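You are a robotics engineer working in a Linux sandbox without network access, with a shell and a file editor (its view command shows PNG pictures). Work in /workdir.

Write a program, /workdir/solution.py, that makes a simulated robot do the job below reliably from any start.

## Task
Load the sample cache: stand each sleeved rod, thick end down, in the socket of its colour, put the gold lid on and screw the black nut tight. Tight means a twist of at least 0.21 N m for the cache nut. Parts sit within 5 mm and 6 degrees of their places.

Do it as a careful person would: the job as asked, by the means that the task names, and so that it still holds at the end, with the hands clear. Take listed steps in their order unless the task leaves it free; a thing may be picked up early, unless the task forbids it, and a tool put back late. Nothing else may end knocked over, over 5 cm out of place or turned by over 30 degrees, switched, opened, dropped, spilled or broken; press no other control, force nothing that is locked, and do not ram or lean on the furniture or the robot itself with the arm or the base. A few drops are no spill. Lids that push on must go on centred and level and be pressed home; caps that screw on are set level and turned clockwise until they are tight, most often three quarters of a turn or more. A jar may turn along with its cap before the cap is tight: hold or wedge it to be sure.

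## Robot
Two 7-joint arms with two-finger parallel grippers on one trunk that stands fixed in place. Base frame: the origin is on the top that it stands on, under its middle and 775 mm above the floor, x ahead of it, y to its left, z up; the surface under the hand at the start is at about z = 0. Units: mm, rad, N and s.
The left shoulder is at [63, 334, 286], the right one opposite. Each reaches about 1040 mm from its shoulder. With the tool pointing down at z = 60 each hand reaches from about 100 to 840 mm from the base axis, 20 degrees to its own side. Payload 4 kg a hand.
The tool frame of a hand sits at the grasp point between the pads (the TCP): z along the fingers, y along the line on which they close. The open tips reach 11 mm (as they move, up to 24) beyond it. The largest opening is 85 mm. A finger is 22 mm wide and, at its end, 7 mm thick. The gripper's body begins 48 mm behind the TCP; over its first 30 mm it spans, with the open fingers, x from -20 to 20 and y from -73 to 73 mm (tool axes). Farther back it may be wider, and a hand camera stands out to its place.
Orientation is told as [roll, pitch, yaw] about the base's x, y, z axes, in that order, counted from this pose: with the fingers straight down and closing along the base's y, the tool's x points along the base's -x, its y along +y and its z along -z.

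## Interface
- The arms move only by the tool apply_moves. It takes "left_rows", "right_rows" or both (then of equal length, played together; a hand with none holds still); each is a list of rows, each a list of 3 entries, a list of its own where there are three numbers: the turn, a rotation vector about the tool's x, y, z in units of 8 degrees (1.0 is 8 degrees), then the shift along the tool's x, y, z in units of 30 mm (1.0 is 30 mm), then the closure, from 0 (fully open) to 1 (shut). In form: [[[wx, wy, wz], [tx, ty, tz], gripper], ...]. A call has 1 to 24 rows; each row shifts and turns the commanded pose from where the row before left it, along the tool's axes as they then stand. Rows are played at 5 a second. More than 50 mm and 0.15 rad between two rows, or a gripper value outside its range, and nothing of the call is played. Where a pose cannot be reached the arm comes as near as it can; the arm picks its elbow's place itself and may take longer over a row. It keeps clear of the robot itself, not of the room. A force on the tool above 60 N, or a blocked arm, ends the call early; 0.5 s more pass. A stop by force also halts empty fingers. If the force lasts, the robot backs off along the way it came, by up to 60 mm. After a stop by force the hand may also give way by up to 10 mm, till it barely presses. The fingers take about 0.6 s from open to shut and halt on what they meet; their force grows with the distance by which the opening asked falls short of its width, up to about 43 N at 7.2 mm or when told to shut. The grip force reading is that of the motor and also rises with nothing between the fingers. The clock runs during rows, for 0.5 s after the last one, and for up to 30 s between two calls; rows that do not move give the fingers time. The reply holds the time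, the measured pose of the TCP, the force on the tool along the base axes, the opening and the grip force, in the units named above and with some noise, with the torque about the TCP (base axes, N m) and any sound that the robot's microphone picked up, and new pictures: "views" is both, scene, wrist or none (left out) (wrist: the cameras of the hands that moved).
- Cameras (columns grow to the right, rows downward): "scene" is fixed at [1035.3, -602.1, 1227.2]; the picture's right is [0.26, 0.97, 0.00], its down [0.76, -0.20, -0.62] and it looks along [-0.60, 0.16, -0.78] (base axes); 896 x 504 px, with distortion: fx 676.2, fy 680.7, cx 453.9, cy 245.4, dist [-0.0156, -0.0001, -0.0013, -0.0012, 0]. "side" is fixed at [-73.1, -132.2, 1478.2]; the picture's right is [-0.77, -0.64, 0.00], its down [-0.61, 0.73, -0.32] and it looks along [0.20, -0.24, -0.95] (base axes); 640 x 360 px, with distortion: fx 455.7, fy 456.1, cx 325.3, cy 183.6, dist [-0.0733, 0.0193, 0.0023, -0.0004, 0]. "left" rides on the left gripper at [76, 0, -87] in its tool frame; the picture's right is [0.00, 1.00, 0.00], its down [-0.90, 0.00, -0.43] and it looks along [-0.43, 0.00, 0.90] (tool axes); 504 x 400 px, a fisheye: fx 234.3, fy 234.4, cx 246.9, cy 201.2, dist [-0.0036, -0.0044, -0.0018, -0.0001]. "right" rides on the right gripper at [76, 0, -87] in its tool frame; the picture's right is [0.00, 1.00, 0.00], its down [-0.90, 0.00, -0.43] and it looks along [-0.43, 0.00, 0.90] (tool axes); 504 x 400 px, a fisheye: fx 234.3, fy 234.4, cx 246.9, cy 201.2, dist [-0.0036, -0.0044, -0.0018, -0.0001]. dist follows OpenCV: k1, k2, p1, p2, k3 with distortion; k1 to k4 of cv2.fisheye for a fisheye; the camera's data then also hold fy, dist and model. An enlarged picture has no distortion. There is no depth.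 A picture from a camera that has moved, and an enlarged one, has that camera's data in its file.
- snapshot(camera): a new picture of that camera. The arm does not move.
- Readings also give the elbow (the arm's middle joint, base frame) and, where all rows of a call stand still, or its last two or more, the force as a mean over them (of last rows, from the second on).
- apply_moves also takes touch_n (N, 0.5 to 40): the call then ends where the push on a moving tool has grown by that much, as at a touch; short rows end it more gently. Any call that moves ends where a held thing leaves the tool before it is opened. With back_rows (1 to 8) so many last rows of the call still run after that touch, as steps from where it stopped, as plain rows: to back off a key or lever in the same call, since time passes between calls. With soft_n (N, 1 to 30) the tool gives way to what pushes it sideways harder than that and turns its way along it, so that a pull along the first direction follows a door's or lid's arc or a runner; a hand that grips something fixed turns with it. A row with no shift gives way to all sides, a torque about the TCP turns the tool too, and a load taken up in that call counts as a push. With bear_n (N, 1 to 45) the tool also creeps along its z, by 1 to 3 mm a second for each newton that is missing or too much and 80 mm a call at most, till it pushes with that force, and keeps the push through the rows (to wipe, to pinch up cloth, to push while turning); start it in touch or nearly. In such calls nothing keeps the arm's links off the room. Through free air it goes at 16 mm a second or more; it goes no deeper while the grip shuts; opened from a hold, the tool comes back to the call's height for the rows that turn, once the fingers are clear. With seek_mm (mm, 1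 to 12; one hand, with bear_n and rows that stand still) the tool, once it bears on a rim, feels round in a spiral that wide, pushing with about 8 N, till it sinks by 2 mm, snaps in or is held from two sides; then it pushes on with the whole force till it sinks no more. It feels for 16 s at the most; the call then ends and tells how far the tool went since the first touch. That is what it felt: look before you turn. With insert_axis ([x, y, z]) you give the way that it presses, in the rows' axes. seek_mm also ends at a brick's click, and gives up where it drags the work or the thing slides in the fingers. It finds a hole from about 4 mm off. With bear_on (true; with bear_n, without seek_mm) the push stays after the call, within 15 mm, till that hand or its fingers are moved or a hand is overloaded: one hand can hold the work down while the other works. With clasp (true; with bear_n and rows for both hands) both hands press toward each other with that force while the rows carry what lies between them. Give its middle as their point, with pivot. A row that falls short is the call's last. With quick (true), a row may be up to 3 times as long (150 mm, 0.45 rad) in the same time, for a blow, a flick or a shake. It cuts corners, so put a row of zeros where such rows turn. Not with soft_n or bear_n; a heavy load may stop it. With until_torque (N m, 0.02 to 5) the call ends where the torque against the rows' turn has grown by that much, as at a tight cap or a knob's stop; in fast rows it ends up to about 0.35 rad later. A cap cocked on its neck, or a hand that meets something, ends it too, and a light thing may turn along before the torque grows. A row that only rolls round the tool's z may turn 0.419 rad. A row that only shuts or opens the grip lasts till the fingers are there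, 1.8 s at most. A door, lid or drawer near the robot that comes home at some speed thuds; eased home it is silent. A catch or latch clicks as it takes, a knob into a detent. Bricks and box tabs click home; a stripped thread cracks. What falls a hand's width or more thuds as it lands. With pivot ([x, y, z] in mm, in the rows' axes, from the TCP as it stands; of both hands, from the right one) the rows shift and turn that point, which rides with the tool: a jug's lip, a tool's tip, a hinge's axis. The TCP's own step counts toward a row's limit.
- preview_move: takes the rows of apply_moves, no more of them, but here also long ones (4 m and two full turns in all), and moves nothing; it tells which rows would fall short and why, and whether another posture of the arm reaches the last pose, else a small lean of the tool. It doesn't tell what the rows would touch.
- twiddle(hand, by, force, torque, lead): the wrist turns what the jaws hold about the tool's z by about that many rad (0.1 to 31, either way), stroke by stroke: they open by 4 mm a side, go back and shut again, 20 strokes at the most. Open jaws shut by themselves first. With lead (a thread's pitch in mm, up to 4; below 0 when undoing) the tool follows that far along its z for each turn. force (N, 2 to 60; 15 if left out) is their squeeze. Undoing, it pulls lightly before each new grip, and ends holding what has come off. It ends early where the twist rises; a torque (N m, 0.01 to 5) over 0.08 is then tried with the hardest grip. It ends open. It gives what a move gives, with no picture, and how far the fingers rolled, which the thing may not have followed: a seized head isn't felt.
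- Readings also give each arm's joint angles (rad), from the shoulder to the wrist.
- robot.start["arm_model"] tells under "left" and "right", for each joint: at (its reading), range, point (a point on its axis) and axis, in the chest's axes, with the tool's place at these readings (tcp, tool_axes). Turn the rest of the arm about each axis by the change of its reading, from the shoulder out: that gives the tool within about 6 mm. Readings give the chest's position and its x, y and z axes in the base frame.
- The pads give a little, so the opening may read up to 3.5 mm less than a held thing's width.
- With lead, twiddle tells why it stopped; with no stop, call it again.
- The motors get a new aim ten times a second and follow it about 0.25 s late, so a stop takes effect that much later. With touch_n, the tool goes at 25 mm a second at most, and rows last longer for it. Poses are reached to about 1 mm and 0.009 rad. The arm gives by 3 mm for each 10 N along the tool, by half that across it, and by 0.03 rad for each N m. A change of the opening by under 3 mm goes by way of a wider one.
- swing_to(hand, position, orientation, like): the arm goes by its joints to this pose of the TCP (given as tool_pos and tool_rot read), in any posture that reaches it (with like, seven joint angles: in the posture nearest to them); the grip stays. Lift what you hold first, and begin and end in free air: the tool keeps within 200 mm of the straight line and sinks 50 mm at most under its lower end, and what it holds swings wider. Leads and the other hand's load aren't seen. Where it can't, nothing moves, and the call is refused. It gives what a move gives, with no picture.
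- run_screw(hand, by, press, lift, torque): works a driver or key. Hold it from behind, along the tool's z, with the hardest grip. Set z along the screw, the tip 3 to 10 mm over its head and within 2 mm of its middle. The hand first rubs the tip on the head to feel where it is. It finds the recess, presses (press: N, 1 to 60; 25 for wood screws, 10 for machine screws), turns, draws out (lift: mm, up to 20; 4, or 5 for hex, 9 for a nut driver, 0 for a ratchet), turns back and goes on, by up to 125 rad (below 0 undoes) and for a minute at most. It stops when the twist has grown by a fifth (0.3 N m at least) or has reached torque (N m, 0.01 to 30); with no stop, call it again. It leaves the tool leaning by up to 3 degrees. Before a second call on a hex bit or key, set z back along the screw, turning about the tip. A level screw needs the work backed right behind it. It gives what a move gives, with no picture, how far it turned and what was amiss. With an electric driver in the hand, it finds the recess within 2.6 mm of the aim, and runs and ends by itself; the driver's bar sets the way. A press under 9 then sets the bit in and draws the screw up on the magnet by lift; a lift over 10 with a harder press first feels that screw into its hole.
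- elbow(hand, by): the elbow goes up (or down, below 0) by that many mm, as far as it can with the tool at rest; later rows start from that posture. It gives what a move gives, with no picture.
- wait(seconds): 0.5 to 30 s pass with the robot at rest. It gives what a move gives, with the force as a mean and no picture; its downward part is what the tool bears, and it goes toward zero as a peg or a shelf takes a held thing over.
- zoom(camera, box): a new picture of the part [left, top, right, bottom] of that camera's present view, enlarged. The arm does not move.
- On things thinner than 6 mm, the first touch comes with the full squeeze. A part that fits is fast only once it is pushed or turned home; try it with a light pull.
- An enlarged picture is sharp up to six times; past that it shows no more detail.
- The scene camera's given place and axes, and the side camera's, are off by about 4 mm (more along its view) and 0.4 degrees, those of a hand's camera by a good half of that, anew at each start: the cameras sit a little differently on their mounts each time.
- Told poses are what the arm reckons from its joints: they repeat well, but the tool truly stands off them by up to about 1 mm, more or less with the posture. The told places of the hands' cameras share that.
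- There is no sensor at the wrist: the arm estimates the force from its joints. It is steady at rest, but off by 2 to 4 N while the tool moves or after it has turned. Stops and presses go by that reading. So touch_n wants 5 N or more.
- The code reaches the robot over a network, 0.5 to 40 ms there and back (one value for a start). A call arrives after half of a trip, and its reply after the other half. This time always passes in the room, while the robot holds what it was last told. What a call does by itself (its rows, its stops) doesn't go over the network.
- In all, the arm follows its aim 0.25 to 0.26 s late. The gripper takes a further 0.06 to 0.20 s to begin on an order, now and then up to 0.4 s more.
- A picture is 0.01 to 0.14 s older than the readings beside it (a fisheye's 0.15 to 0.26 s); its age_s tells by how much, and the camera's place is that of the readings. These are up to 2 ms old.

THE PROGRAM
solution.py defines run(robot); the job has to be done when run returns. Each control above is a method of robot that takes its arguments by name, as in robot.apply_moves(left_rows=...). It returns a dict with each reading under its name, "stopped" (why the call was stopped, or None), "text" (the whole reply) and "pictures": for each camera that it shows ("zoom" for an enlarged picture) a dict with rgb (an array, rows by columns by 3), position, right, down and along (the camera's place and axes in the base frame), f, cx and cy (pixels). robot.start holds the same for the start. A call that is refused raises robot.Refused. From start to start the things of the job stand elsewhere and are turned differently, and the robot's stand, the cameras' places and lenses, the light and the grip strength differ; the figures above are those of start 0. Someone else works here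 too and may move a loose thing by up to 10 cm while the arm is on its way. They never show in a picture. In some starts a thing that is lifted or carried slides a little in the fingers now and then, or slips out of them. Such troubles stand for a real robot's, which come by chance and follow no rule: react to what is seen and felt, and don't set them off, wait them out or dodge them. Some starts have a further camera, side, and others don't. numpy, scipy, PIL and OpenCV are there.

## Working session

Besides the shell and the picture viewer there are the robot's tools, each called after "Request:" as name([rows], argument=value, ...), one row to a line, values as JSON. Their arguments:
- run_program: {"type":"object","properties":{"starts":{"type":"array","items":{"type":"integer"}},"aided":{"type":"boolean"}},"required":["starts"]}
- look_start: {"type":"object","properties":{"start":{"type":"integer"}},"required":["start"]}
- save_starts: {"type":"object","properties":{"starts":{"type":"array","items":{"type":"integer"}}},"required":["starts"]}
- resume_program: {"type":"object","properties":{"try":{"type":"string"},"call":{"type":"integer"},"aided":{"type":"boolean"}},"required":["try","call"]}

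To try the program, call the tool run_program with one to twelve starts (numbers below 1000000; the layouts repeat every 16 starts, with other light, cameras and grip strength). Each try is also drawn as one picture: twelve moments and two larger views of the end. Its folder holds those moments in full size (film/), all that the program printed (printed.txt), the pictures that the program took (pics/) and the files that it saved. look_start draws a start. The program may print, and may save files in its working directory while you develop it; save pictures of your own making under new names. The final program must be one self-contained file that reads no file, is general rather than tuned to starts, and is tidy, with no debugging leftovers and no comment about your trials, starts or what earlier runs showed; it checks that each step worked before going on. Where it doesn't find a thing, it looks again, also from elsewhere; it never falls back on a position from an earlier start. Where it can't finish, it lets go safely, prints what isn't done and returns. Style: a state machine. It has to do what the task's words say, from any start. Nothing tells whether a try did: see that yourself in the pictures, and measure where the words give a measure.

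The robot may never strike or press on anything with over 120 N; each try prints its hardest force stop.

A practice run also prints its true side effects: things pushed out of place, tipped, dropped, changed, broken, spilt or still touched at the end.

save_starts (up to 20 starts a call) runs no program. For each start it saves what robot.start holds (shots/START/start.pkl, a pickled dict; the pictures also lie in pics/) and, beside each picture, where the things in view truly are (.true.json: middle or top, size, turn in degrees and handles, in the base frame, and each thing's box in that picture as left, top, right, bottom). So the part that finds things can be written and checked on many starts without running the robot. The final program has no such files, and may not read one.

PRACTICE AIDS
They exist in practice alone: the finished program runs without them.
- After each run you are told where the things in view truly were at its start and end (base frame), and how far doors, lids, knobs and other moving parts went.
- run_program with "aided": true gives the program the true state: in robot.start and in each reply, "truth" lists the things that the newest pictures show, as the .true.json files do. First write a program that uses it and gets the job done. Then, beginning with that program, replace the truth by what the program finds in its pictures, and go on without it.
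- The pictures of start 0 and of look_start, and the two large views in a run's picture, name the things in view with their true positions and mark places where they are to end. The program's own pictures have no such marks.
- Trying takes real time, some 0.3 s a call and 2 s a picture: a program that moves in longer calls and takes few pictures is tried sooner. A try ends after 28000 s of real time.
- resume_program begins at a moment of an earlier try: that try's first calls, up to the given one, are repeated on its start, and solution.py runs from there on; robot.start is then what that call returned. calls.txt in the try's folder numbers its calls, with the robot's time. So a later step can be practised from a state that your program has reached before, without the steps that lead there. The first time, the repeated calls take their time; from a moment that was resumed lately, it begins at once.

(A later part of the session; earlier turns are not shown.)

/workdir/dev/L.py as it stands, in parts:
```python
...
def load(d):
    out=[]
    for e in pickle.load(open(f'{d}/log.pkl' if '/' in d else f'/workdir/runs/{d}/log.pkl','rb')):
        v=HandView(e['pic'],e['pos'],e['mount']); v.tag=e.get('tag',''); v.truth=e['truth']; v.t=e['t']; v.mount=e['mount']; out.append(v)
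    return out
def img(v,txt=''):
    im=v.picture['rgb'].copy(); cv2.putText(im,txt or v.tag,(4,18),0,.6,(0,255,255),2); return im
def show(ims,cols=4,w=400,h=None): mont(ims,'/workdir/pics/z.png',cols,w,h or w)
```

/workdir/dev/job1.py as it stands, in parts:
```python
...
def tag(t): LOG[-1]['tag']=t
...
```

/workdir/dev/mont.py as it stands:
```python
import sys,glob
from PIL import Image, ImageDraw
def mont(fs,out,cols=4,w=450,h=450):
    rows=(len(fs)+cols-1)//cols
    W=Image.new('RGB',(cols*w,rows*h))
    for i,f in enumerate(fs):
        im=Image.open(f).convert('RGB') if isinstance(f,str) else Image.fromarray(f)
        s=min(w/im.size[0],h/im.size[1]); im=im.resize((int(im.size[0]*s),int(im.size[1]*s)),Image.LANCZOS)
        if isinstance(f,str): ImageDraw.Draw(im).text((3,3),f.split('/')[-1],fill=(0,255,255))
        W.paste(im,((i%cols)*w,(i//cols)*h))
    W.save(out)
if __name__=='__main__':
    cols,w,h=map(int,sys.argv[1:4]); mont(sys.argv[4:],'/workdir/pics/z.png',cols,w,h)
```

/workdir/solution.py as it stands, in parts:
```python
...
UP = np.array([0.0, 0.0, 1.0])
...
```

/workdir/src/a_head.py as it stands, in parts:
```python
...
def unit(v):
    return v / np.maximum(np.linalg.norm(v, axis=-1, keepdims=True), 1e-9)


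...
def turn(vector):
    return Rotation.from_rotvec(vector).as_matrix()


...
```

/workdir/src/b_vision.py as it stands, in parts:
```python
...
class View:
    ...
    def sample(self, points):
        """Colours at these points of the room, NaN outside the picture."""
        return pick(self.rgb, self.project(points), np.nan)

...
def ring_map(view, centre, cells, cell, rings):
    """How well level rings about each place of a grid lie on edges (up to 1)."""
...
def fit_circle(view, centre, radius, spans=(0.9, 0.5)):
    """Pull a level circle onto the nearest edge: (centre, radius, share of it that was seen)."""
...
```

```bash
cd /workdir && cat src/c_hand.py && cat dev/job1.py && cat dev/L.py
```

```text
# ---------------------------------------------------------------- the arm

class Blocked(Exception):
    """A move through what should be free air was stopped or fell short."""


class Hand:
    """One arm with its gripper and camera."""

    def __init__(self, robot, side):
        self.robot, self.side = robot, side
        self.reply = robot.start
        self.lens = robot.start["pictures"][side]
        model = robot.start["arm_model"][side]
        self.shoulder = np.add(robot.start["chest position"], model["point"][0])
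        self.wrist_sense = -np.sign(np.dot(model["axis"][6], model["tool_axes"][2]))
        self.mount = np.zeros(6)
        self.closure = 0.0
        self.aim = (self.position, self.axes)

    def reading(self, name):
        return np.array(self.reply[f"{self.side}_{name}"], dtype=float)

    @property
    def position(self):
        return self.reading("tool_pos")

    @property
    def axes(self):
        return Rotation.from_euler("xyz", self.reading("tool_rot")).as_matrix() @ FINGERS_DOWN

    @property
    def opening(self):
        return float(self.reading("grip_width"))

    def bearing(self, point):
        return np.arctan2(point[1] - self.shoulder[1], point[0] - self.shoulder[0])

    def easy_yaw(self, point):
        """The yaw that has the wrist in the middle of its range there."""
        return self.bearing(point) + np.pi

    def twist(self, point, axes):
        """How far the wrist is from the middle of its range in this pose."""
        return wrap(yaw_of(axes) - self.easy_yaw(point))

    def take(self, reply, trust=0.5):
        """Keep a reply, and draw the reckoned commanded pose toward the measured one."""
        self.reply = reply
        trust = 1.0 if reply["stopped"] else trust
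        position, axes = self.aim
        slip = Rotation.from_matrix(axes.T @ self.axes).as_rotvec()
        self.aim = (position + trust * (self.position - position), axes @ turn(trust * slip))
        return reply["stopped"]

    def play(self, poses, **options):
        """Play one row for each pose; gives the reason if the arm was stopped."""
        for first in range(0, len(poses), ROWS_PER_CALL):
            rows = []
            for position, axes in poses[first:first + ROWS_PER_CALL]:
                before, frame = self.aim
                spin = Rotation.from_matrix(frame.T @ axes).as_rotvec() / ROW_TURN
                shift = frame.T @ (position - before) / ROW_SHIFT
                rows.append([spin.tolist(), shift.tolist(), self.closure])
                self.aim = (position, axes)
            reply = self.robot.apply_moves(**{f"{self.side}_rows": rows}, **options)
            if self.take(reply, 0.5 if first + ROWS_PER_CALL >= len(poses) else 0.0):
                return reply["stopped"]
        return None

    def line(self, start, end, step):
        """Poses along a straight line, turning the way round that the wrist allows."""
        (p0, axes0), (p1, axes1) = start, end
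        yaw = yaw_of(axes0)
        sweep = self.twist(*end) - self.twist(*start) + wrap(self.bearing(p1) - self.bearing(p0))
        lean = Rotation.from_matrix((turn(UP * sweep) @ axes0).T @ axes1).as_rotvec()
        count = int(max(np.linalg.norm(p1 - p0) / step,
                        (abs(sweep) + np.linalg.norm(lean)) / 0.14)) + 1
        return [(p0 + s * (p1 - p0), turn(UP * s * sweep) @ axes0 @ turn(s * lean))
                for s in np.arange(1, count + 1) / count]

    def move(self, *waypoints, step=40.0, rest=3):
        """Go through (position, axes) waypoints in free air and come to rest."""
        poses = []
        for waypoint in waypoints:
            poses += self.line(poses[-1] if poses else self.aim, waypoint, step)
        stopped = self.play(poses + poses[-1:] * rest)
        if stopped or np.linalg.norm(self.position - poses[-1][0]) > 8:
            raise Blocked(stopped or "the arm fell short of its aim")

    def travel(self, position, axes, height):
        """Go to a pose by way of this height."""
        here, frame = self.aim
        route = [(at_height(here, height), frame)] if here[2] < height - 3 else []
        if position[2] < height - 3:
            route.append((at_height(position, height), axes))
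        self.move(*route, (position, axes))

    def settle(self, position, axes, lever=0.0):
        """Trim the pose till the point that lies lever beyond the TCP is where it should be."""
        for _ in range(3):
            miss = position + lever * axes[:, 2] - self.position - lever * self.axes[:, 2]
            if np.linalg.norm(miss[:2]) < 0.5:
                break
            self.move((self.aim[0] + 0.8 * miss, self.aim[1]), rest=2)

    def lower(self, height, force=7.0, step=4.0):
        """Go straight down to a height or a touch; tells whether it touched."""
        end = self.aim[0] - UP * (self.position[2] - height)
        return bool(self.play(self.line(self.aim, (end, self.aim[1]), step), touch_n=force))

    def rise(self, height, step=40.0):
        self.move((at_height(self.aim[0], height), self.aim[1]), step=step)

    def grip(self, opening):
        self.set_opening(opening)
        self.play([self.aim])

    def set_opening(self, opening):
        """The opening that the fingers take during the next rows."""
        self.closure = 1.0 - opening / FULL_OPENING

    def camera_over(self, point, yaw, height, offset=0.0):
        """The pose at this height with the camera offset beyond the point's vertical."""
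        axes = pointing_down(yaw)
        return at_height(point, height) + axes[:, 0] * (offset - CAMERA_PLACE[0]), axes

    def look(self, points, margin):
        """An enlarged picture of these points and margin around them."""
        corners = np.atleast_2d(points)[:, None] + margin * level(np.arange(12) * np.pi / 6)
        local = ((corners.reshape(-1, 3) - self.position) @ self.axes - CAMERA_PLACE) @ CAMERA_AXES
        off_axis = np.arctan2(np.linalg.norm(local[:, :2], axis=1), local[:, 2])
        pixels = [self.lens["cx"], self.lens["cy"]] \
            + self.lens["f"] * off_axis[:, None] * unit(local[:, :2])
        size = np.array(self.lens["rgb"].shape[1::-1])
        low = np.clip(pixels.min(axis=0), 0, size - 24)
        high = np.clip(pixels.max(axis=0), low + 24, size)
        reply = self.robot.zoom(camera=self.side, box=[int(v) for v in (*low, *high)])
        return HandView(reply["pictures"]["zoom"], self.position, self.mount)


def run_job(robot):
    left=Hand(robot,'left'); h=Hand(robot,'right')
    sw=turn(UP*(0.1-left.bearing(left.position)))
    left.travel(at_height(left.shoulder+sw@(left.position-left.shoulder),360),sw@left.axes,360)
    spot=np.array([120.,-680,0])
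    h.travel(*h.camera_over(spot,h.easy_yaw(spot)-np.pi/2,350),350)
    v=h.look(spot,220); tag('survey')
    s,cache=find_cache(v,spot,250,1.0); print('cache',s,cache)
    lids=peaks(ring_map(v,spot,280,1.,LID_RINGS),spot,1.,.3,20); print(lids[:3])
    nuts=peaks(ring_map(v,spot,280,1.,NUT_RINGS),spot,1.,.3,20); print(nuts[:4])
    lid=lids[0][1]; nut=[p for s,p in nuts if np.linalg.norm(p-lid)>60 and np.linalg.norm(p-cache.foot)>70][0]
    sights=[];views=[]
    for tw,off,z in [(-np.pi/2,0,235),(-np.pi/2,110,260),(np.pi/2,110,260),(np.pi/2,0,235)]:
        h.move(h.camera_over(cache.foot,h.easy_yaw(cache.foot)+tw,z,off))
        v=h.look(cache.foot+UP*45,70); tag('cal'); views.append(v)
        s,c=find_cache(v,cache.foot,12,.5); c=numbered_like(c,cache); m=seen_mouths(v,c)
        sights+=[(v,k,v.project(p)) for k,p in m.items()]
        v=h.look(cache.foot+UP*STUD_TOP,22); tag('stud')
        s2,p=find_rings(v,c.foot,6,((STUD_TOP,STUD_FACE_RADIUS),),.2); p,r,sh=fit_circle(v,p+UP*STUD_TOP,STUD_FACE_RADIUS,(.6,.4))
        print(round(s,2),c,len(m),round(s2,2),p,r,sh)
        if sh>.5: sights.append((v,6,v.project(p)))
    h.mount,cache,mis=calibrate(sights,cache); print(h.mount,cache,mis)
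    cache.colours=socket_colours(views,cache); print(cache.colours)
    spot=np.array([440.,-300,RACK_FLOOR]); maps=[];views=[]
    for off in (110,-10):
        h.travel(*h.camera_over(spot,h.easy_yaw(spot),380,off),350)
        v=h.look(spot+UP*130,200); views.append(v); tag('rack')
        maps.append(ring_map(v,spot,300,.8,((ROD_LENGTH,7.8),)))
    rods={}
    for s,p in peaks(np.minimum(*maps),spot,.8,.2,15)[:9]:
        cs=[wall_colour(v,p,UP,ROD_RADIUS,90,115) for v in views]
        k=np.argmax([np.linalg.norm((v.position-p)[:2]) for v in views])
        mf=colour_misfit(cs[k],ambient(views[k])); c=COLOURS[mf.argmin()]
        print(round(s,2),p,cs,ambient(views[k]),mf,c); rods.setdefault(c,p)
    for c in sorted(rods,key=lambda c:np.linalg.norm(rods[c]-cache.foot)):
      try:
        p=rods[c]; mouth=cache.mouth(c); out=mouth-cache.foot
        yaw=np.arctan2(out[1],out[0]); tw=wrap(2*(yaw-h.easy_yaw(mouth)))/2; yaw=h.easy_yaw(mouth)+tw
        R=pointing_down(h.easy_yaw(p)+tw); top=p+UP*ROD_LENGTH
        h.set_opening(40)
        h.travel(top+UP*40,R,240)
        v=h.look([top,top-UP*70],22); tag('hover '+c)
        s,p=find_rings(v,p,10,((ROD_LENGTH,7.5),),.25); top,r,sh=fit_circle(v,p+UP*ROD_LENGTH,7.5,(.5,.35))
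        rgb=wall_colour(v,p,UP,ROD_RADIUS,90,115)
        print(c,round(s,2),top,round(r,2),round(sh,2),rgb,ambient(v),colour_misfit(rgb,ambient(v)))
        h.move((top+UP*28,R),rest=2); h.settle(top+UP*28,R)
        t=h.lower(top[2]-6,step=5)
        h.grip(0); print('  grip',t,h.opening,h.axes.T@(top-h.position))
        loc=h.axes.T@(top-h.position); loc[1]=0; ax=h.axes.T@UP; ax[1]=0
        v=h.look([h.position+UP*15,h.position-UP*150],20); tag('gripped '+c)
        R=pointing_down(yaw); foot=loc-ax*ROD_LENGTH
        h.travel(at_height(mouth,350),R,350)
        v=h.look([h.position+UP*15,h.position-UP*150],20); tag('held '+c)
        goal=mouth+UP*8-R@foot
        h.move((goal,R)); h.settle(goal,R,138)
        v=h.look(cache.foot+UP*45,70); tag('above '+c)
        s,cc=find_cache(v,cache.foot,12,.5); print('  cache',round(s,2),cc,len(seen_mouths(v,cc)))
        t=h.lower(goal[2]-46); print('  in',t,(h.position+h.axes@foot)-mouth)
        h.grip(26); h.rise(235)
        v=h.look([cache.foot+UP*45,cache.foot+UP*162],60); tag('placed '+c)
      except Blocked as e:
        print('BLOCKED',e,h.position,h.opening); trouble(robot,h); h.grip(40); h.rise(350)
    for nm,p,rings,gz,seat in (('lid',lid,LID_RINGS,37,LID_SEAT),('nut',nut,NUT_RINGS,26,NUT_SEAT)):
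      try:
        h.set_opening(52); yaw=h.easy_yaw(cache.foot); R=pointing_down(yaw)
        h.travel(*h.camera_over(p,yaw,240,40),240)
        v=h.look(p,130); tag('over '+nm); s,p=find_rings(v,p,100,rings,.6); print(nm,s,p)
        h.move((p+UP*(gz+30),R))
        v=h.look(p+UP*15,rings[-1][1]+10); tag('hover '+nm); s,p=find_rings(v,p,6,rings,.25)
        fits=[fit_circle(v,p+UP*z,r) for z,r in rings]; print(nm,s,p,fits); p=at_height(fits[0][0],0)
        h.settle(p+UP*(gz+30),R); t=h.lower(gz); h.grip(0)
        foot=h.axes.T@(p-h.position); print('  grip',t,h.opening,foot); foot[1]=0
        v=h.look(h.position-UP*15,rings[-1][1]+10); tag('gripped '+nm)
        h.travel(*h.camera_over(cache.foot,yaw,260),260)
        v=h.look(h.position-UP*15,rings[-1][1]+10); tag('held '+nm)
        v=h.look(cache.foot+UP*STUD_TOP,22); tag('stud')
        s2,p=find_rings(v,cache.foot,6,((STUD_TOP,STUD_FACE_RADIUS),),.2); p,r,sh=fit_circle(v,p+UP*STUD_TOP,STUD_FACE_RADIUS,(.6,.4)); print('stud',s2,p,r,sh)
        goal=p+UP*5-R@foot
        h.travel(goal,R,260); h.settle(goal,R)
        t=h.lower(seat+gz-3,step=3); print('  on',t,h.position+h.axes@foot)
        if nm=='lid':
            h.grip(50); h.rise(240); v=h.look(cache.foot+UP*175,65); tag('placed lid')
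        elif SCREW:
            for i in range(6):
                r=robot.twiddle(hand='right',by=25,force=15,torque=0.33,lead=1.25); h.take(r,1); print(r['time_s'],r['fingers rolled'],r['stopped'],h.position)
                if r['stopped']: break
            h.set_opening(50); h.rise(250); v=h.look(cache.foot+UP*195,30); tag('placed nut')
      except Blocked as e:
        print('BLOCKED',e,h.position,h.opening); trouble(robot,h); h.grip(40); h.rise(350)
SCREW=False
import pickle
LOG=[]; ROB=[]
def trouble(robot,h):
    robot.wait(seconds=3); r=robot.snapshot(camera='scene'); print([(t['name'],t['centre'],t['tilt']) for t in r.get('truth',[]) if 'rod' in t['name'] or 'cache' in t['name']])
_look=Hand.look
def look(self,*a):
    v=_look(self,*a); LOG.append(dict(pic=v.picture,pos=v.tool_position,mount=self.mount.copy(),truth=ROB[0].truth,t=self.reply['time_s'])); return v
Hand.look=look
def tag(t): LOG[-1]['tag']=t
class Spy:
    def __init__(s,r): s.r=r; s.start=r.start; s.Refused=r.Refused; s.truth=None; s.f=open('trace.txt','w'); s.n=0
    def __getattr__(s,n):
        def call(**k):
            r=getattr(s.r,n)(**k); s.truth=r.get('truth'); s.n+=1
            if 'right_tool_pos' in r:
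                print(s.n,n,{a:(len(b) if 'rows' in a else b) for a,b in k.items()},r['time_s'],r['right_tool_pos'],r['right_tool_rot'],'F',r['right_contact_force'],'T',r['right_torque'],'w',r['right_grip_width'],r['right_grip_force'],'q',r['right_joint angles'],' / '.join(l for l in r['text'].split('\n') if not l.startswith(('left_','right_','chest','time_s','right j'))),file=s.f,flush=True)
            return r
        return call
def run(robot):
    np.set_printoptions(precision=2,suppress=True,linewidth=200)
    ROB.append(Spy(robot))
    try: run_job(ROB[0])
    finally: pickle.dump(LOG,open('log.pkl','wb')); print(' '*3000)
import sys,glob,pickle,os
sys.path.insert(0,'/workdir/dev')
for f in sorted(glob.glob('/workdir/src/*.py')): exec(compile(open(f).read(),f,'exec'))
from mont import mont
np.set_printoptions(precision=2,suppress=True,linewidth=200,legacy='1.25')
def load(d):
    out=[]
    for e in pickle.load(open(f'{d}/log.pkl' if '/' in d else f'/workdir/runs/{d}/log.pkl','rb')):
        v=HandView(e['pic'],e['pos'],e['mount']); v.tag=e.get('tag',''); v.truth=e['truth']; v.t=e['t']; v.mount=e['mount']; out.append(v)
    return out
def img(v,txt=''):
    im=v.picture['rgb'].copy(); cv2.putText(im,txt or v.tag,(4,18),0,.6,(0,255,255),2); return im
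def show(ims,cols=4,w=400,h=None): mont(ims,'/workdir/pics/z.png',cols,w,h or w)
```

```bash
cd /workdir && cat dev/m5.py; cat dev/mont.py; ls runs; ls shots/0; ls shots/0/pics; python3 -c "
import json
d=json.load(open('shots/0/pics/000_scene.true.json'))
for t in (d if isinstance(d,list) else d['things']): print(t)
"; du -sh runs
```

```text
from L import *
import re,time
pi=np.pi
def in_hand(v,H):
    def pose(x):
        x=np.asarray(x); top=x[...,:3]; t=x[...,3]; b=x[...,4]
        ax=unit(np.stack([np.sin(t),b,-np.cos(t)],-1))
        return v.tool_position+(top-H*ax)@v.tool_axes.T, ax@v.tool_axes.T
    return pose
face=(144,7.63,pi); up=[face,(125.5,8,1.1),(71.5,8,1.2)]; lo=[(38,11.2,1.2),(1.5,11.1,1.2)]
O0=Outline([face],count=24); O1=Outline(up+lo); O2=Outline(up+lo,[(62,100,8),(5,33,11.2)],40); O3=Outline(up,[(74,100,8)],40)
def meas(v,full=True):
    pose=in_hand(v,144)
    x,s0=O0.search([v],pose,np.arange(-9,9,.4),[-.4,0,.4],np.arange(-9,16,.8),np.arange(-.24,.25,.12),[0])
    ray=unit(x[:3]-CAMERA_PLACE)
    def p2(y): return pose(np.concatenate([x[:3]+y[...,:1]*ray,y[...,1:2],0*y[...,:1]],-1))
    y,s1=(O1 if full else Outline(up)).search([v],p2,np.arange(-6,6,.5),np.arange(-.35,.35,.004))
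    x=np.r_[x[:3]+y[0]*ray,y[1],0]
    x,s=(O2 if full else O3).refine([v],pose,x,np.array([.1,.1,.1,1,10]))
    f,a=pose(x); return np.r_[x[:3],np.degrees(x[3:]),((f-v.tool_position)@v.tool_axes)[:2],s]
if __name__=='__main__':
  for d in sorted(glob.glob('runs/009*'))[:int(sys.argv[2])][int(sys.argv[1]):]:
    L=load(d); txt=open(d+'/printed.txt').read()
    gs=re.findall(r'grip \w+ ([\d.]+) \[([^\]]*)\]',txt); ins=re.findall(r'  in \w+ \[([^\]]*)\]',txt)
    held=[i for i,v in enumerate(L) if v.tag.startswith('held')]
    for i,(w,g),ii in zip(held,gs,ins):
        if float(w)<10: continue
        g=np.array(g.split(),float); z=float(ii.split()[2]); t=time.time()
        a=meas(L[i]); b=meas(L[i],False); g[1]=0
        a[:3]-=g;b[:3]-=g; a[5]-=g[0]; b[5]-=g[0]
        print(d[-2:],L[i].tag[5:8],round(z+34,1),' '.join('%.1f'%q for q in a),'|',' '.join('%.1f'%q for q in b[[0,2,3,5,6,7]]))
  print(time.time()-t)
import sys,glob
from PIL import Image, ImageDraw
def mont(fs,out,cols=4,w=450,h=450):
    rows=(len(fs)+cols-1)//cols
    W=Image.new('RGB',(cols*w,rows*h))
    for i,f in enumerate(fs):
        im=Image.open(f).convert('RGB') if isinstance(f,str) else Image.fromarray(f)
        s=min(w/im.size[0],h/im.size[1]); im=im.resize((int(im.size[0]*s),int(im.size[1]*s)),Image.LANCZOS)
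        if isinstance(f,str): ImageDraw.Draw(im).text((3,3),f.split('/')[-1],fill=(0,255,255))
        W.paste(im,((i%cols)*w,(i//cols)*h))
    W.save(out)
if __name__=='__main__':
    cols,w,h=map(int,sys.argv[1:4]); mont(sys.argv[4:],'/workdir/pics/z.png',cols,w,h)
002_start2
003_start2
004_start3
005_start3
006_start3
007_start3
008_start5
009_start0
009_start1
009_start10
009_start11
009_start12
009_start13
009_start14
009_start4
009_start6
009_start7
009_start8
009_start9
pics
start.pkl
000_left.json
000_left.png
000_left.true.json
000_right.json
000_right.png
000_right.true.json
000_scene.json
000_scene.png
000_scene.true.json
000_side.json
000_side.png
000_side.true.json
{'name': 'sleeved rod', 'centre': [460.0, -321.0, 80.0], 'size': [23.0, 23.0, 144.0], 'yaw': 166.0, 'tilt': 0, 'foot_top_z': [8.0, 152.0], 'box': [512, 341, 526, 380]}
{'name': 'sleeved rod', 'centre': [466.0, -380.0, 80.0], 'size': [23.0, 23.0, 144.0], 'yaw': -144.0, 'tilt': 0, 'foot_top_z': [8.0, 152.0], 'box': [483, 351, 496, 390]}
{'name': 'sleeved rod', 'centre': [454.0, -261.0, 80.0], 'size': [23.0, 23.0, 144.0], 'yaw': 116.0, 'tilt': 0, 'foot_top_z': [8.0, 152.0], 'box': [539, 330, 556, 370]}
{'name': 'sleeved rod', 'centre': [400.0, -327.0, 80.0], 'size': [23.0, 23.0, 144.0], 'yaw': -34.0, 'tilt': 0, 'foot_top_z': [8.0, 152.0], 'box': [499, 314, 513, 354]}
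{'name': 'sleeved rod', 'centre': [472.0, -440.0, 80.0], 'size': [23.0, 23.0, 144.0], 'yaw': -94.0, 'tilt': 0, 'foot_top_z': [8.0, 152.0], 'box': [454, 362, 466, 401]}
{'name': 'sleeved rod', 'centre': [413.0, -446.0, 80.0], 'size': [23.0, 23.0, 144.0], 'yaw': 66.0, 'tilt': 0, 'foot_top_z': [8.0, 152.0], 'box': [442, 334, 455, 374]}
{'name': 'cache lid', 'centre': [20.0, -835.0, 14.0], 'size': [114.0, 114.0, 27.0], 'yaw': -84.0, 'tilt': 0, 'foot_top_z': [0.0, 27.0], 'box': [211, 242, 264, 286]}
{'name': 'cache nut', 'centre': [121.0, -804.0, 9.0], 'size': [32.0, 32.0, 17.0], 'yaw': 122.0, 'tilt': 0, 'foot_top_z': [0.0, 17.0], 'box': [247, 288, 263, 303]}
{'name': 'rod rack', 'centre': [433.0, -354.0, 21.0], 'size': [250.0, 130.0, 42.0], 'yaw': -84.0, 'tilt': 0, 'foot_top_z': [0.0, 42.0], 'box': [427, 320, 568, 425]}
{'name': 'weighing cup', 'centre': [480.0, -560.0, 40.0], 'size': [80.0, 78.0, 80.0], 'yaw': -90.0, 'tilt': 0, 'foot_top_z': [0.0, 80.0], 'box': [376, 383, 420, 439]}
{'name': 'soil tamper', 'centre': [240.0, -220.0, 68.0], 'size': [70.0, 70.0, 135.0], 'yaw': -90.0, 'tilt': 0, 'foot_top_z': [0.0, 135.0], 'box': [512, 243, 545, 298]}
{'name': 'soil cup', 'centre': [620.0, -550.0, 48.0], 'size': [84.0, 82.0, 95.0], 'yaw': -90.0, 'tilt': 0, 'foot_top_z': [0.0, 95.0], 'box': [395, 448, 446, 507]}
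{'name': 'soil scoop', 'centre': [610.0, -350.0, 21.0], 'size': [219.0, 75.0, 41.0], 'yaw': -90.0, 'tilt': 0, 'foot_top_z': [0.0, 41.0], 'handles': [[611.0, -416.0, 25.0]], 'box': [469, 426, 585, 474]}
{'name': 'bench scale', 'centre': [510.0, -730.0, 9.0], 'size': [170.0, 220.0, 18.0], 'yaw': -90.0, 'tilt': 0, 'foot_top_z': [0.0, 18.0], 'box': [261, 394, 367, 507]}
847M	runs
```

View /workdir/start0/pics/000_scene.png

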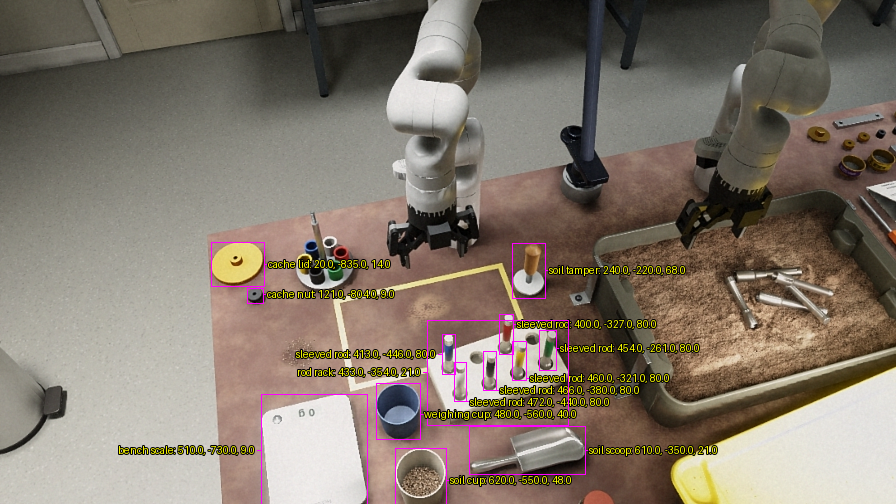

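```bash
cd /workdir && cat > dev/t1.py <<'E'
from L import *
ims=[]
for d in ['009_start0','009_start4','009_start7','009_start9','009_start11','009_start13']:
    L=load(d)
    ims+=[img(v,d) for v in L if v.tag=='rack']
    print([ (v.rgb.shape,round(v.f)) for v in L if v.tag=='rack'])
show(ims,4,450,400)
E
cd /workdir && PYTHONPATH=dev python3 dev/t1.py
```

```text
Traceback (most recent call last):
  File "/workdir/dev/t1.py", line 1, in <module>
    from L import *
  File "/workdir/dev/L.py", line 3, in <module>
    for f in sorted(glob.glob('/workdir/src/*.py')): exec(compile(open(f).read(),f,'exec'))
                                                     ~~~~^^^^^^^^^^^^^^^^^^^^^^^^^^^^^^^^^^
  File "/workdir/src/a_head.py", line 9, in <module>
    import cv2
ModuleNotFoundError: No module named 'cv2'
```

View /workdir/pics/z.png

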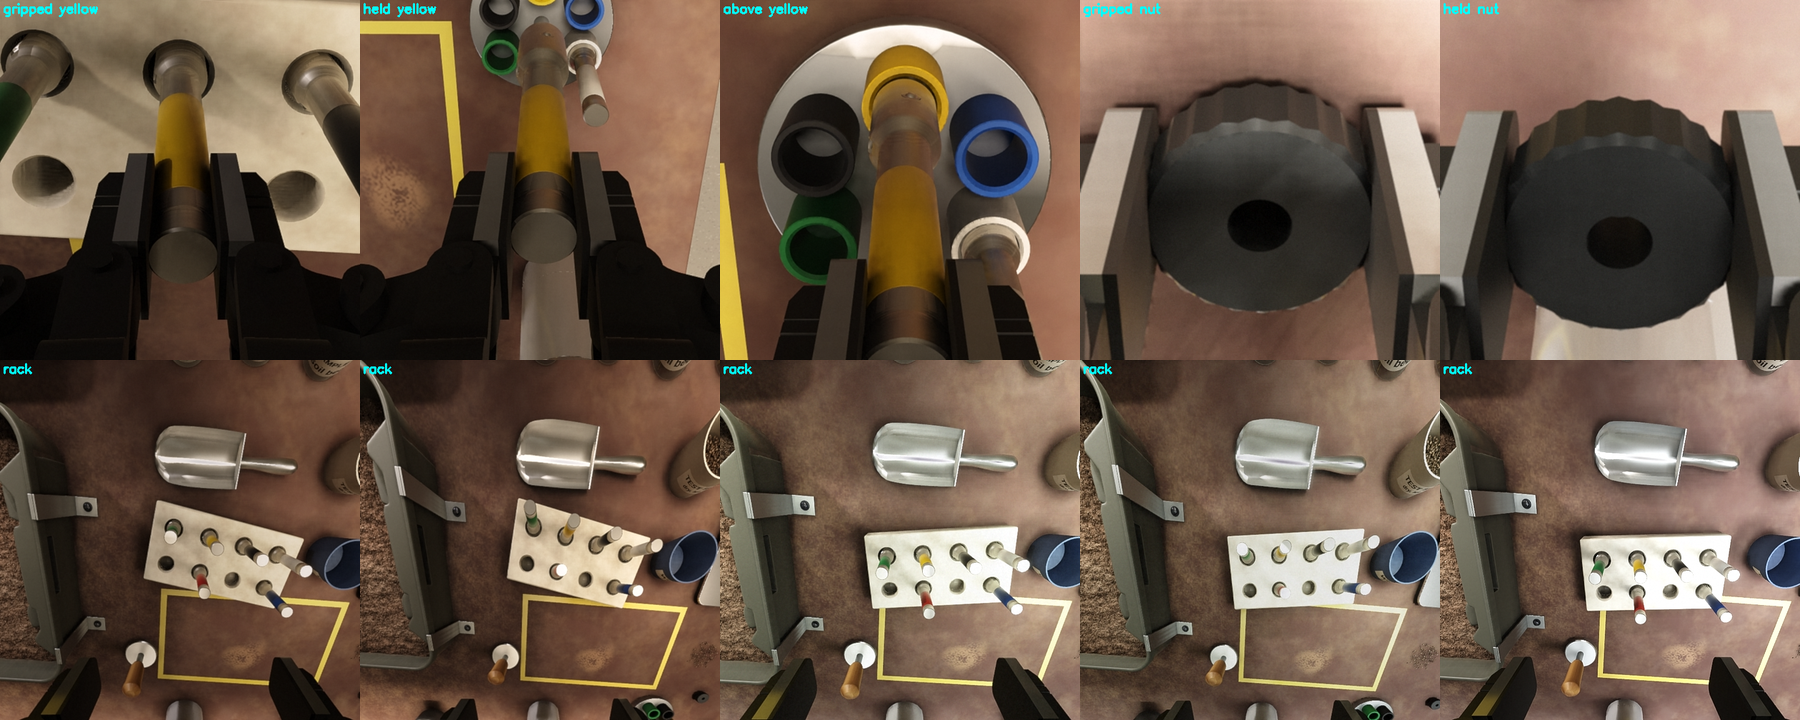

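```bash
cd /workdir && python3 dev/t1.py; python3 - <<'E'
import json,glob
import numpy as np
for s in range(20):
    d=json.load(open(f'/workdir/shots/{s}/pics/000_scene.true.json'))
    d=d if isinstance(d,list) else d['things']
    r=[t for t in d if t['name']=='rod rack'][0]
    a=np.radians(r['yaw']); R=np.array([[np.cos(a),np.sin(a)],[-np.sin(a),np.cos(a)]])
    print(s,r['centre'],r['yaw'],[tuple(np.round(R@(np.array(t['centre'][:2])-r['centre'][:2])).astype(int).tolist()) for t in d if 'sleeved' in t['name']])
E
```

```text
[((504, 504, 3), 345), ((504, 504, 3), 270)]
[((504, 504, 3), 346), ((504, 504, 3), 270)]
[((504, 504, 3), 348), ((504, 504, 3), 270)]
[((504, 504, 3), 345), ((504, 504, 3), 269)]
[((504, 504, 3), 349), ((504, 504, 3), 270)]
[((504, 504, 3), 345), ((504, 504, 3), 270)]
0 [433.0, -354.0, 21.0] -84.0 [(-30, 30), (29, 30), (-90, 31), (-30, -30), (90, 30), (89, -30)]
1 [458.0, -277.0, 21.0] -107.0 [(-30, 30), (30, 30), (-90, 30), (-30, -30), (90, 31), (90, -29)]
2 [469.0, -329.0, 21.0] -94.0 [(-30, 30), (30, 30), (-90, 30), (-30, -30), (89, 30), (90, -30)]
3 [406.0, -258.0, 21.0] -68.0 [(-30, 30), (30, 30), (-90, 30), (-29, -30), (90, 31), (90, -30)]Traceback (most recent call last):
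  File "<stdin>", line 6, in <module>
IndexError: list index out of range
```

View /workdir/pics/z.png

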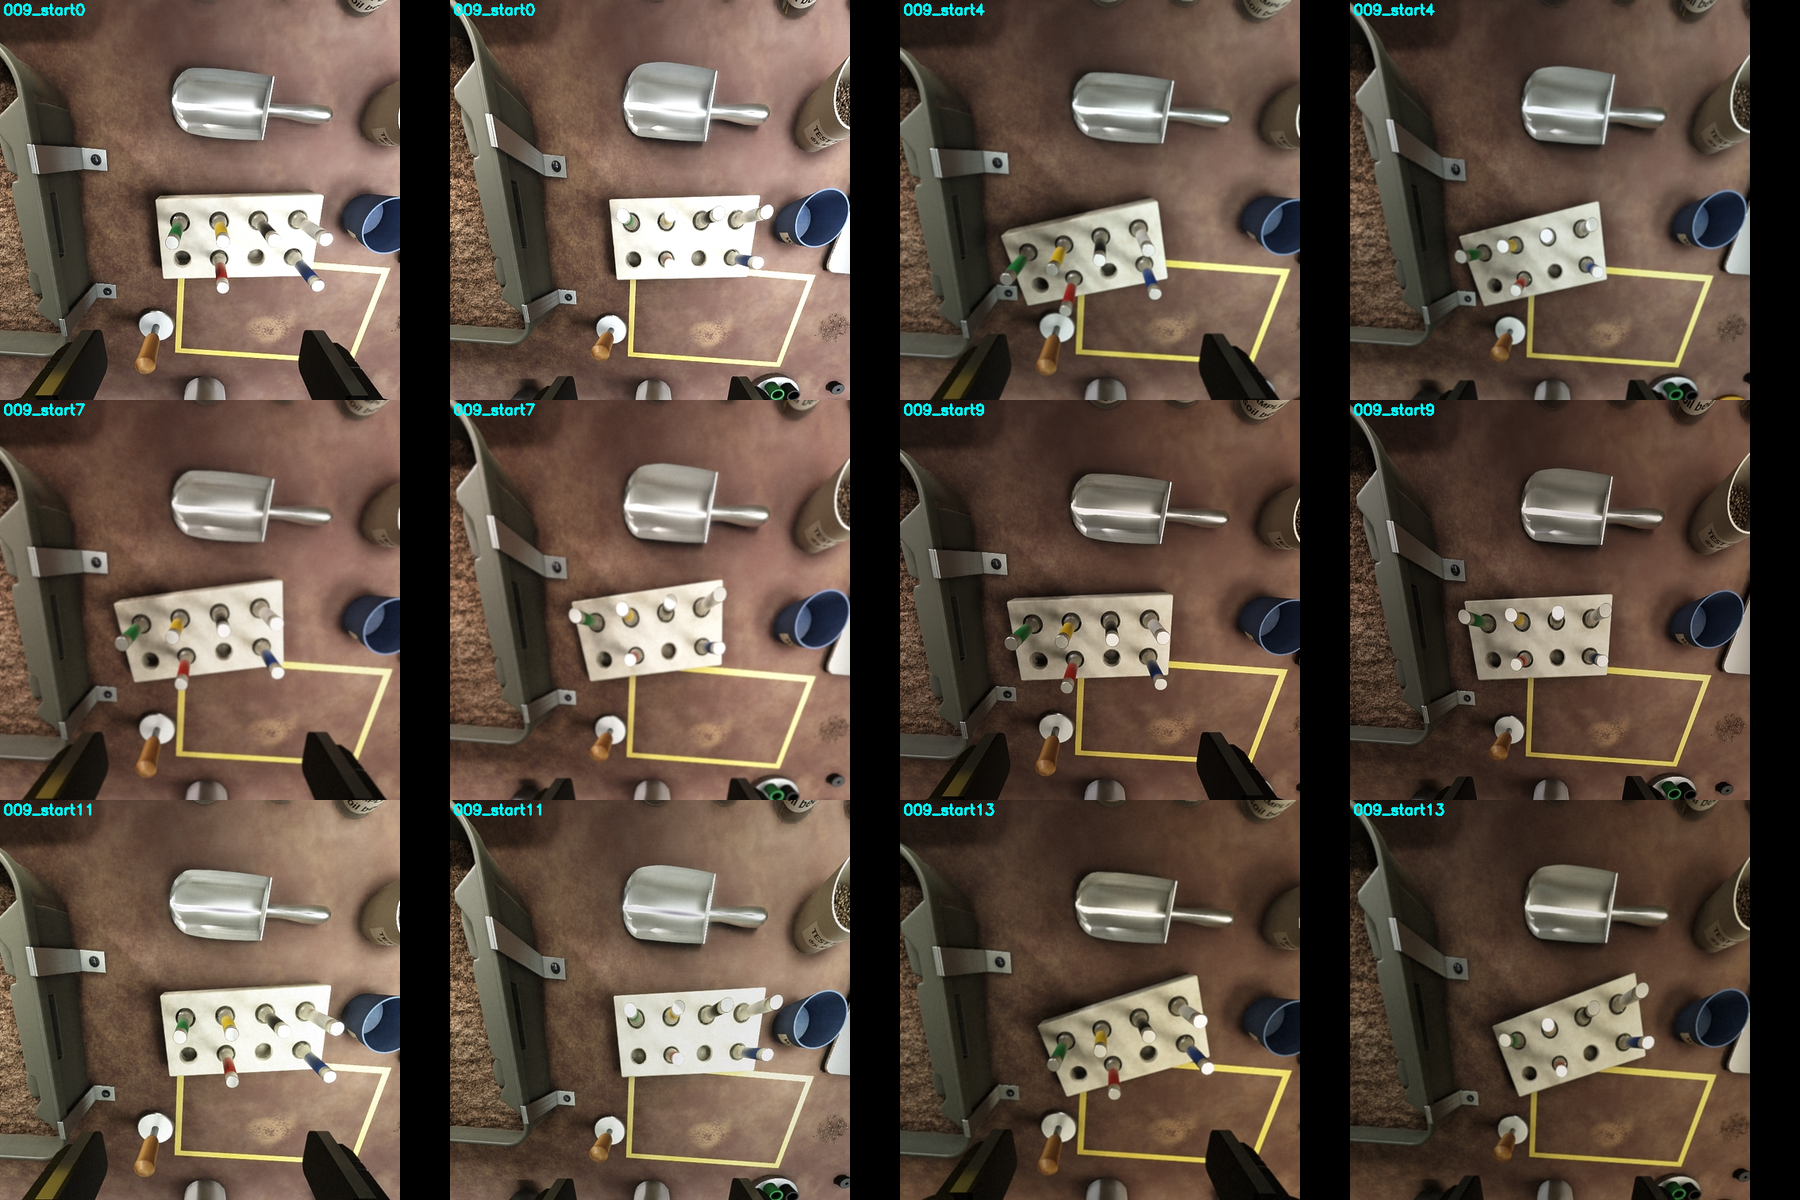

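```bash
cd /workdir && cat > dev/t2.py <<'E'
from L import *
import time
HOLES=np.array([[x,y,0.] for y in (-30,30) for x in (-90,-30,30,90)])
def find_pattern(maps,centre,cell,cells,yaws):
    # maps: list of (map, offsets)
    size=2*cells+1; options=[]
    for yaw in yaws:
        total=0;n=0
        for m,offs in maps:
            margin=len(m)//2-cells
            for x,y in np.rint((offs@turn(UP*yaw).T)[:,:2]/cell).astype(int)+margin:
                total=total+m[y:y+size,x:x+size]; n+=1
        _,s,_,(j,i)=cv2.minMaxLoc(total/n)
        options.append((s,centre+cell*np.array([j-cells,i-cells,0]),yaw))
    return sorted(options,key=lambda o:-o[0])
for d in sorted(glob.glob('runs/009*')):
    L=load(d)
    for v in L:
        if v.tag not in('rack','survey'): continue
        t=time.time(); c=np.array([440.,-300,0]) if v.tag=='rack' else np.array([120.,-680,0]); cell=1.5; cells=140
        m=ring_map(v,c,cells+65,cell,((42,14),))
        o=find_pattern([(m,HOLES)],c,cell,cells,np.radians(np.arange(0,180,1.)))
        s,p,y=o[0]; s2=[q[0] for q in o if np.linalg.norm(q[1]-p)>20][:1]
        tr=[(q['centre'],q['yaw']) for q in v.truth or [] if q['name']=='rod rack']
        print(d[-2:],v.tag,round(s,2),p,round(np.degrees(y)-180),np.round(s2,2),tr,round(time.time()-t,2))
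E
python3 dev/t2.py; python3 - <<'E'
import pickle
s=pickle.load(open('/workdir/shots/0/start.pkl','rb'))
print(s['arm_model']['right'])
E
```

```text
t0 survey 0.35 [  85.5 -759.5    0. ] -90 [0.33] [] 0.11
t0 rack 0.7 [ 434.  -352.5    0. ] -83 [0.4] [([433.0, -354.0, 21.0], -84.0)] 0.09
t0 rack 0.67 [ 434.  -352.5    0. ] -84 [0.43] [([433.0, -354.0, 21.0], -84.0)] 0.1
t1 survey 0.3 [  97.5 -722.     0. ] -120 [0.29] [] 0.1
t1 rack 0.7 [ 459.5 -276.     0. ] -107 [0.52] [([458.0, -277.0, 21.0], -107.0)] 0.1
t1 rack 0.74 [ 459.5 -277.5    0. ] -106 [0.58] [([458.0, -277.0, 21.0], -107.0)] 0.1
10 survey 0.32 [  31.5 -698.     0. ] -175 [0.29] [] 0.1
10 rack 0.7 [ 461. -285.    0.] -78 [0.46] [([461.0, -285.0, 21.0], -78.0)] 0.09
10 rack 0.72 [ 461. -285.    0.] -79 [0.47] [([461.0, -285.0, 21.0], -78.0)] 0.1
11 survey 0.3 [  30.  -699.5    0. ] -176 [0.29] [] 0.1
11 rack 0.73 [ 444.5 -364.5    0. ] -82 [0.44] [([444.0, -364.0, 21.0], -83.0)] 0.1
11 rack 0.68 [ 444.5 -363.     0. ] -83 [0.5] [([444.0, -364.0, 21.0], -83.0)] 0.1
12 survey 0.29 [ 102.  -705.5    0. ] -78 [0.29] [] 0.1
12 rack 0.75 [ 461.  -349.5    0. ] -104 [0.48] [([459.0, -351.0, 21.0], -104.0)] 0.1
12 rack 0.76 [ 461.  -349.5    0. ] -104 [0.43] [([459.0, -351.0, 21.0], -104.0)] 0.1
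13 survey 0.3 [ 148.5 -692.     0. ] -178 [0.29] [] 0.12
13 rack 0.69 [ 432.5 -328.5    0. ] -68 [0.39] [([432.0, -330.0, 21.0], -68.0)] 0.1
13 rack 0.72 [ 432.5 -328.5    0. ] -68 [0.42] [([432.0, -330.0, 21.0], -68.0)] 0.1
14 survey 0.29 [  30.  -699.5    0. ] -176 [0.28] [] 0.11
14 rack 0.76 [ 467.  -361.5    0. ] -99 [0.52] [([466.0, -362.0, 21.0], -99.0)] 0.1
14 rack 0.75 [ 467.  -361.5    0. ] -99 [0.41] [([466.0, -362.0, 21.0], -99.0)] 0.11
t4 survey 0.32 [  30.  -699.5    0. ] -176 [0.3] [] 0.13
t4 rack 0.66 [ 399.5 -273.     0. ] -73 [0.5] [([400.0, -273.0, 21.0], -73.0)] 0.13
t4 rack 0.79 [ 399.5 -273.     0. ] -73 [0.54] [([400.0, -273.0, 21.0], -73.0)] 0.13
t6 survey 0.3 [  31.5 -696.5    0. ] -176 [0.3] [] 0.13
t6 rack 0.74 [ 449. -357.    0.] -67 [0.46] [([449.0, -358.0, 21.0], -67.0)] 0.13
t6 rack 0.68 [ 449. -357.    0.] -67 [0.47] [([449.0, -358.0, 21.0], -67.0)] 0.13
t7 survey 0.33 [  30.  -699.5    0. ] -176 [0.31] [] 0.11
t7 rack 0.7 [ 440. -294.    0.] -78 [0.45] [([439.0, -296.0, 21.0], -78.0)] 0.11
t7 rack 0.69 [ 440.  -295.5    0. ] -78 [0.42] [([439.0, -296.0, 21.0], -78.0)] 0.11
t8 survey 0.32 [  91.5 -602.     0. ] -81 [0.29] [] 0.14
t8 rack 0.7 [ 459.5 -205.5    0. ] -95 [0.44] [([459.0, -205.0, 21.0], -95.0)] 0.13
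t8 rack 0.67 [ 459.5 -205.5    0. ] -94 [0.51] [([459.0, -205.0, 21.0], -95.0)] 0.13
t9 survey 0.35 [  87. -695.    0.] -90 [0.28] [] 0.11
t9 rack 0.68 [ 431. -282.    0.] -83 [0.47] [([431.0, -282.0, 21.0], -83.0)] 0.1
t9 rack 0.73 [ 431. -282.    0.] -83 [0.47] [([431.0, -282.0, 21.0], -83.0)] 0.1
{'at': [-0.04817, 0.03107, 0.37263, 1.74358, -0.01187, 1.36904, -2.71887], 'range': [[-3.05433, 3.05433], [-2.19911, 2.19911], [-3.05433, 3.05433], [0.03491, 2.53073], [-3.05433, 3.05433], [-2.04204, 2.04204], [-3.05433, 3.05433]], 'point': [[60.0, -330.0, -128.3], [59.7, -335.4, 0.0], [66.0, -342.1, 210.3], [75.1, -336.5, 420.5], [263.9, -414.5, 378.7], [358.6, -457.0, 357.5], [358.7, -456.8, 190.0]], 'axis': [[0.0, 0.0, 1.0], [0.0482, 0.9988, 0.0], [-0.0311, 0.0015, -0.9995], [0.4083, 0.9128, -0.0113], [-0.8934, 0.4021, 0.2003], [0.4105, 0.9119, 0.0004], [-0.0002, -0.0003, 1.0]], 'slides': [False, False, False, False, False, False, False], 'tcp': [358.8, -456.7, 48.0], 'tool_axes': [[-1.0, 0.0003, -0.0002], [0.0003, 1.0, 0.0003], [0.0002, 0.0003, -1.0]]}
```

```bash
cd /workdir && cat > dev/t3.py <<'E'
from L import *
import re
import matplotlib
E
cat > dev/t3.py <<'E'
from L import *
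import re
prof={8:[],11.2:[]}; strips=[]; face=[]; wid=[]
S=np.arange(-6,150,.1)
for d in sorted(glob.glob('runs/009*')):
    L=load(d); txt=open(d+'/printed.txt').read()
    gs=re.findall(r'grip \w+ ([\d.]+) \[([^\]]*)\]',txt)
    G=[v for v in L if v.tag.startswith('gripped')]
    for v,(w,g) in zip(G,gs):
        if not 10<float(w)<20: continue
        g=np.array(g.split(),float); g[1]=0
        top=v.tool_position+v.tool_axes@g
        c,r,sh=fit_circle(v,top,7.63,(.6,.35)); face.append([*(v.tool_axes.T@(c-top))[:2],r,sh])
        foot=c-UP*144; n=unit((v.position-foot)*[1,1,0]); a=np.linspace(-.9,.9,15)[:,None]
        rim=np.cos(a)*n+np.sin(a)*np.cross(UP,n)
        for R in prof:
            col=v.sample(foot+R*rim+S[:,None,None]*UP)
            p=np.linalg.norm(gaussian_filter1d(col,4,axis=0,order=1),axis=2).mean(1)/(np.nanmean(col)+5)
            prof[R].append(p)
            if R==8: strips.append(np.nan_to_num(col[::-2]).astype(np.uint8))
face=np.array(face); print(face.mean(0),face.std(0))
for R in prof:
    p=np.nanmean(prof[R],0); k=np.argwhere((p==maximum_filter(p,25))&(p>.002))[:,0]; print(R,[(round(S[i],1),round(p[i]*1000,1)) for i in k])
cv2.imwrite('pics/z.png',cv2.resize(np.hstack(strips),None,fx=1.6,fy=1)[...,::-1])
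E
python3 dev/t3.py
```

```text
[ 0.08 -0.07  7.63  0.95] [0.23 0.07 0.06 0.05]
8 [(-5.3, 2.4), (10.1, 42.4), (24.2, 13.7), (30.5, 13.5), (34.3, 12.9), (40.5, 6.3), (43.8, 19.3), (52.1, 4.7), (59.0, 2.6), (64.0, 2.4), (71.8, 37.6), (78.1, 3.7), (80.7, 3.7), (84.5, 3.4), (88.7, 3.1), (95.2, 2.7), (97.6, 2.7), (99.3, 2.8), (101.0, 2.8), (113.0, 10.4), (128.0, 51.7), (135.5, 18.8), (144.5, 79.0)]
11.2 [(-4.3, 2.7), (0.1, 2.6), (5.1, 2.6), (20.2, 43.1), (29.2, 7.5), (33.9, 15.1), (40.0, 13.8), (43.6, 11.1), (49.1, 4.9), (52.7, 10.8), (59.8, 4.2), (67.0, 7.8), (72.4, 14.0), (76.2, 9.8), (79.3, 18.8), (91.8, 3.2), (93.6, 3.2), (96.3, 3.1), (102.3, 5.9), (105.4, 5.9), (110.6, 17.9), (119.9, 9.3), (132.8, 25.3), (139.7, 11.0), (147.0, 29.4), (148.5, 32.3)]
```

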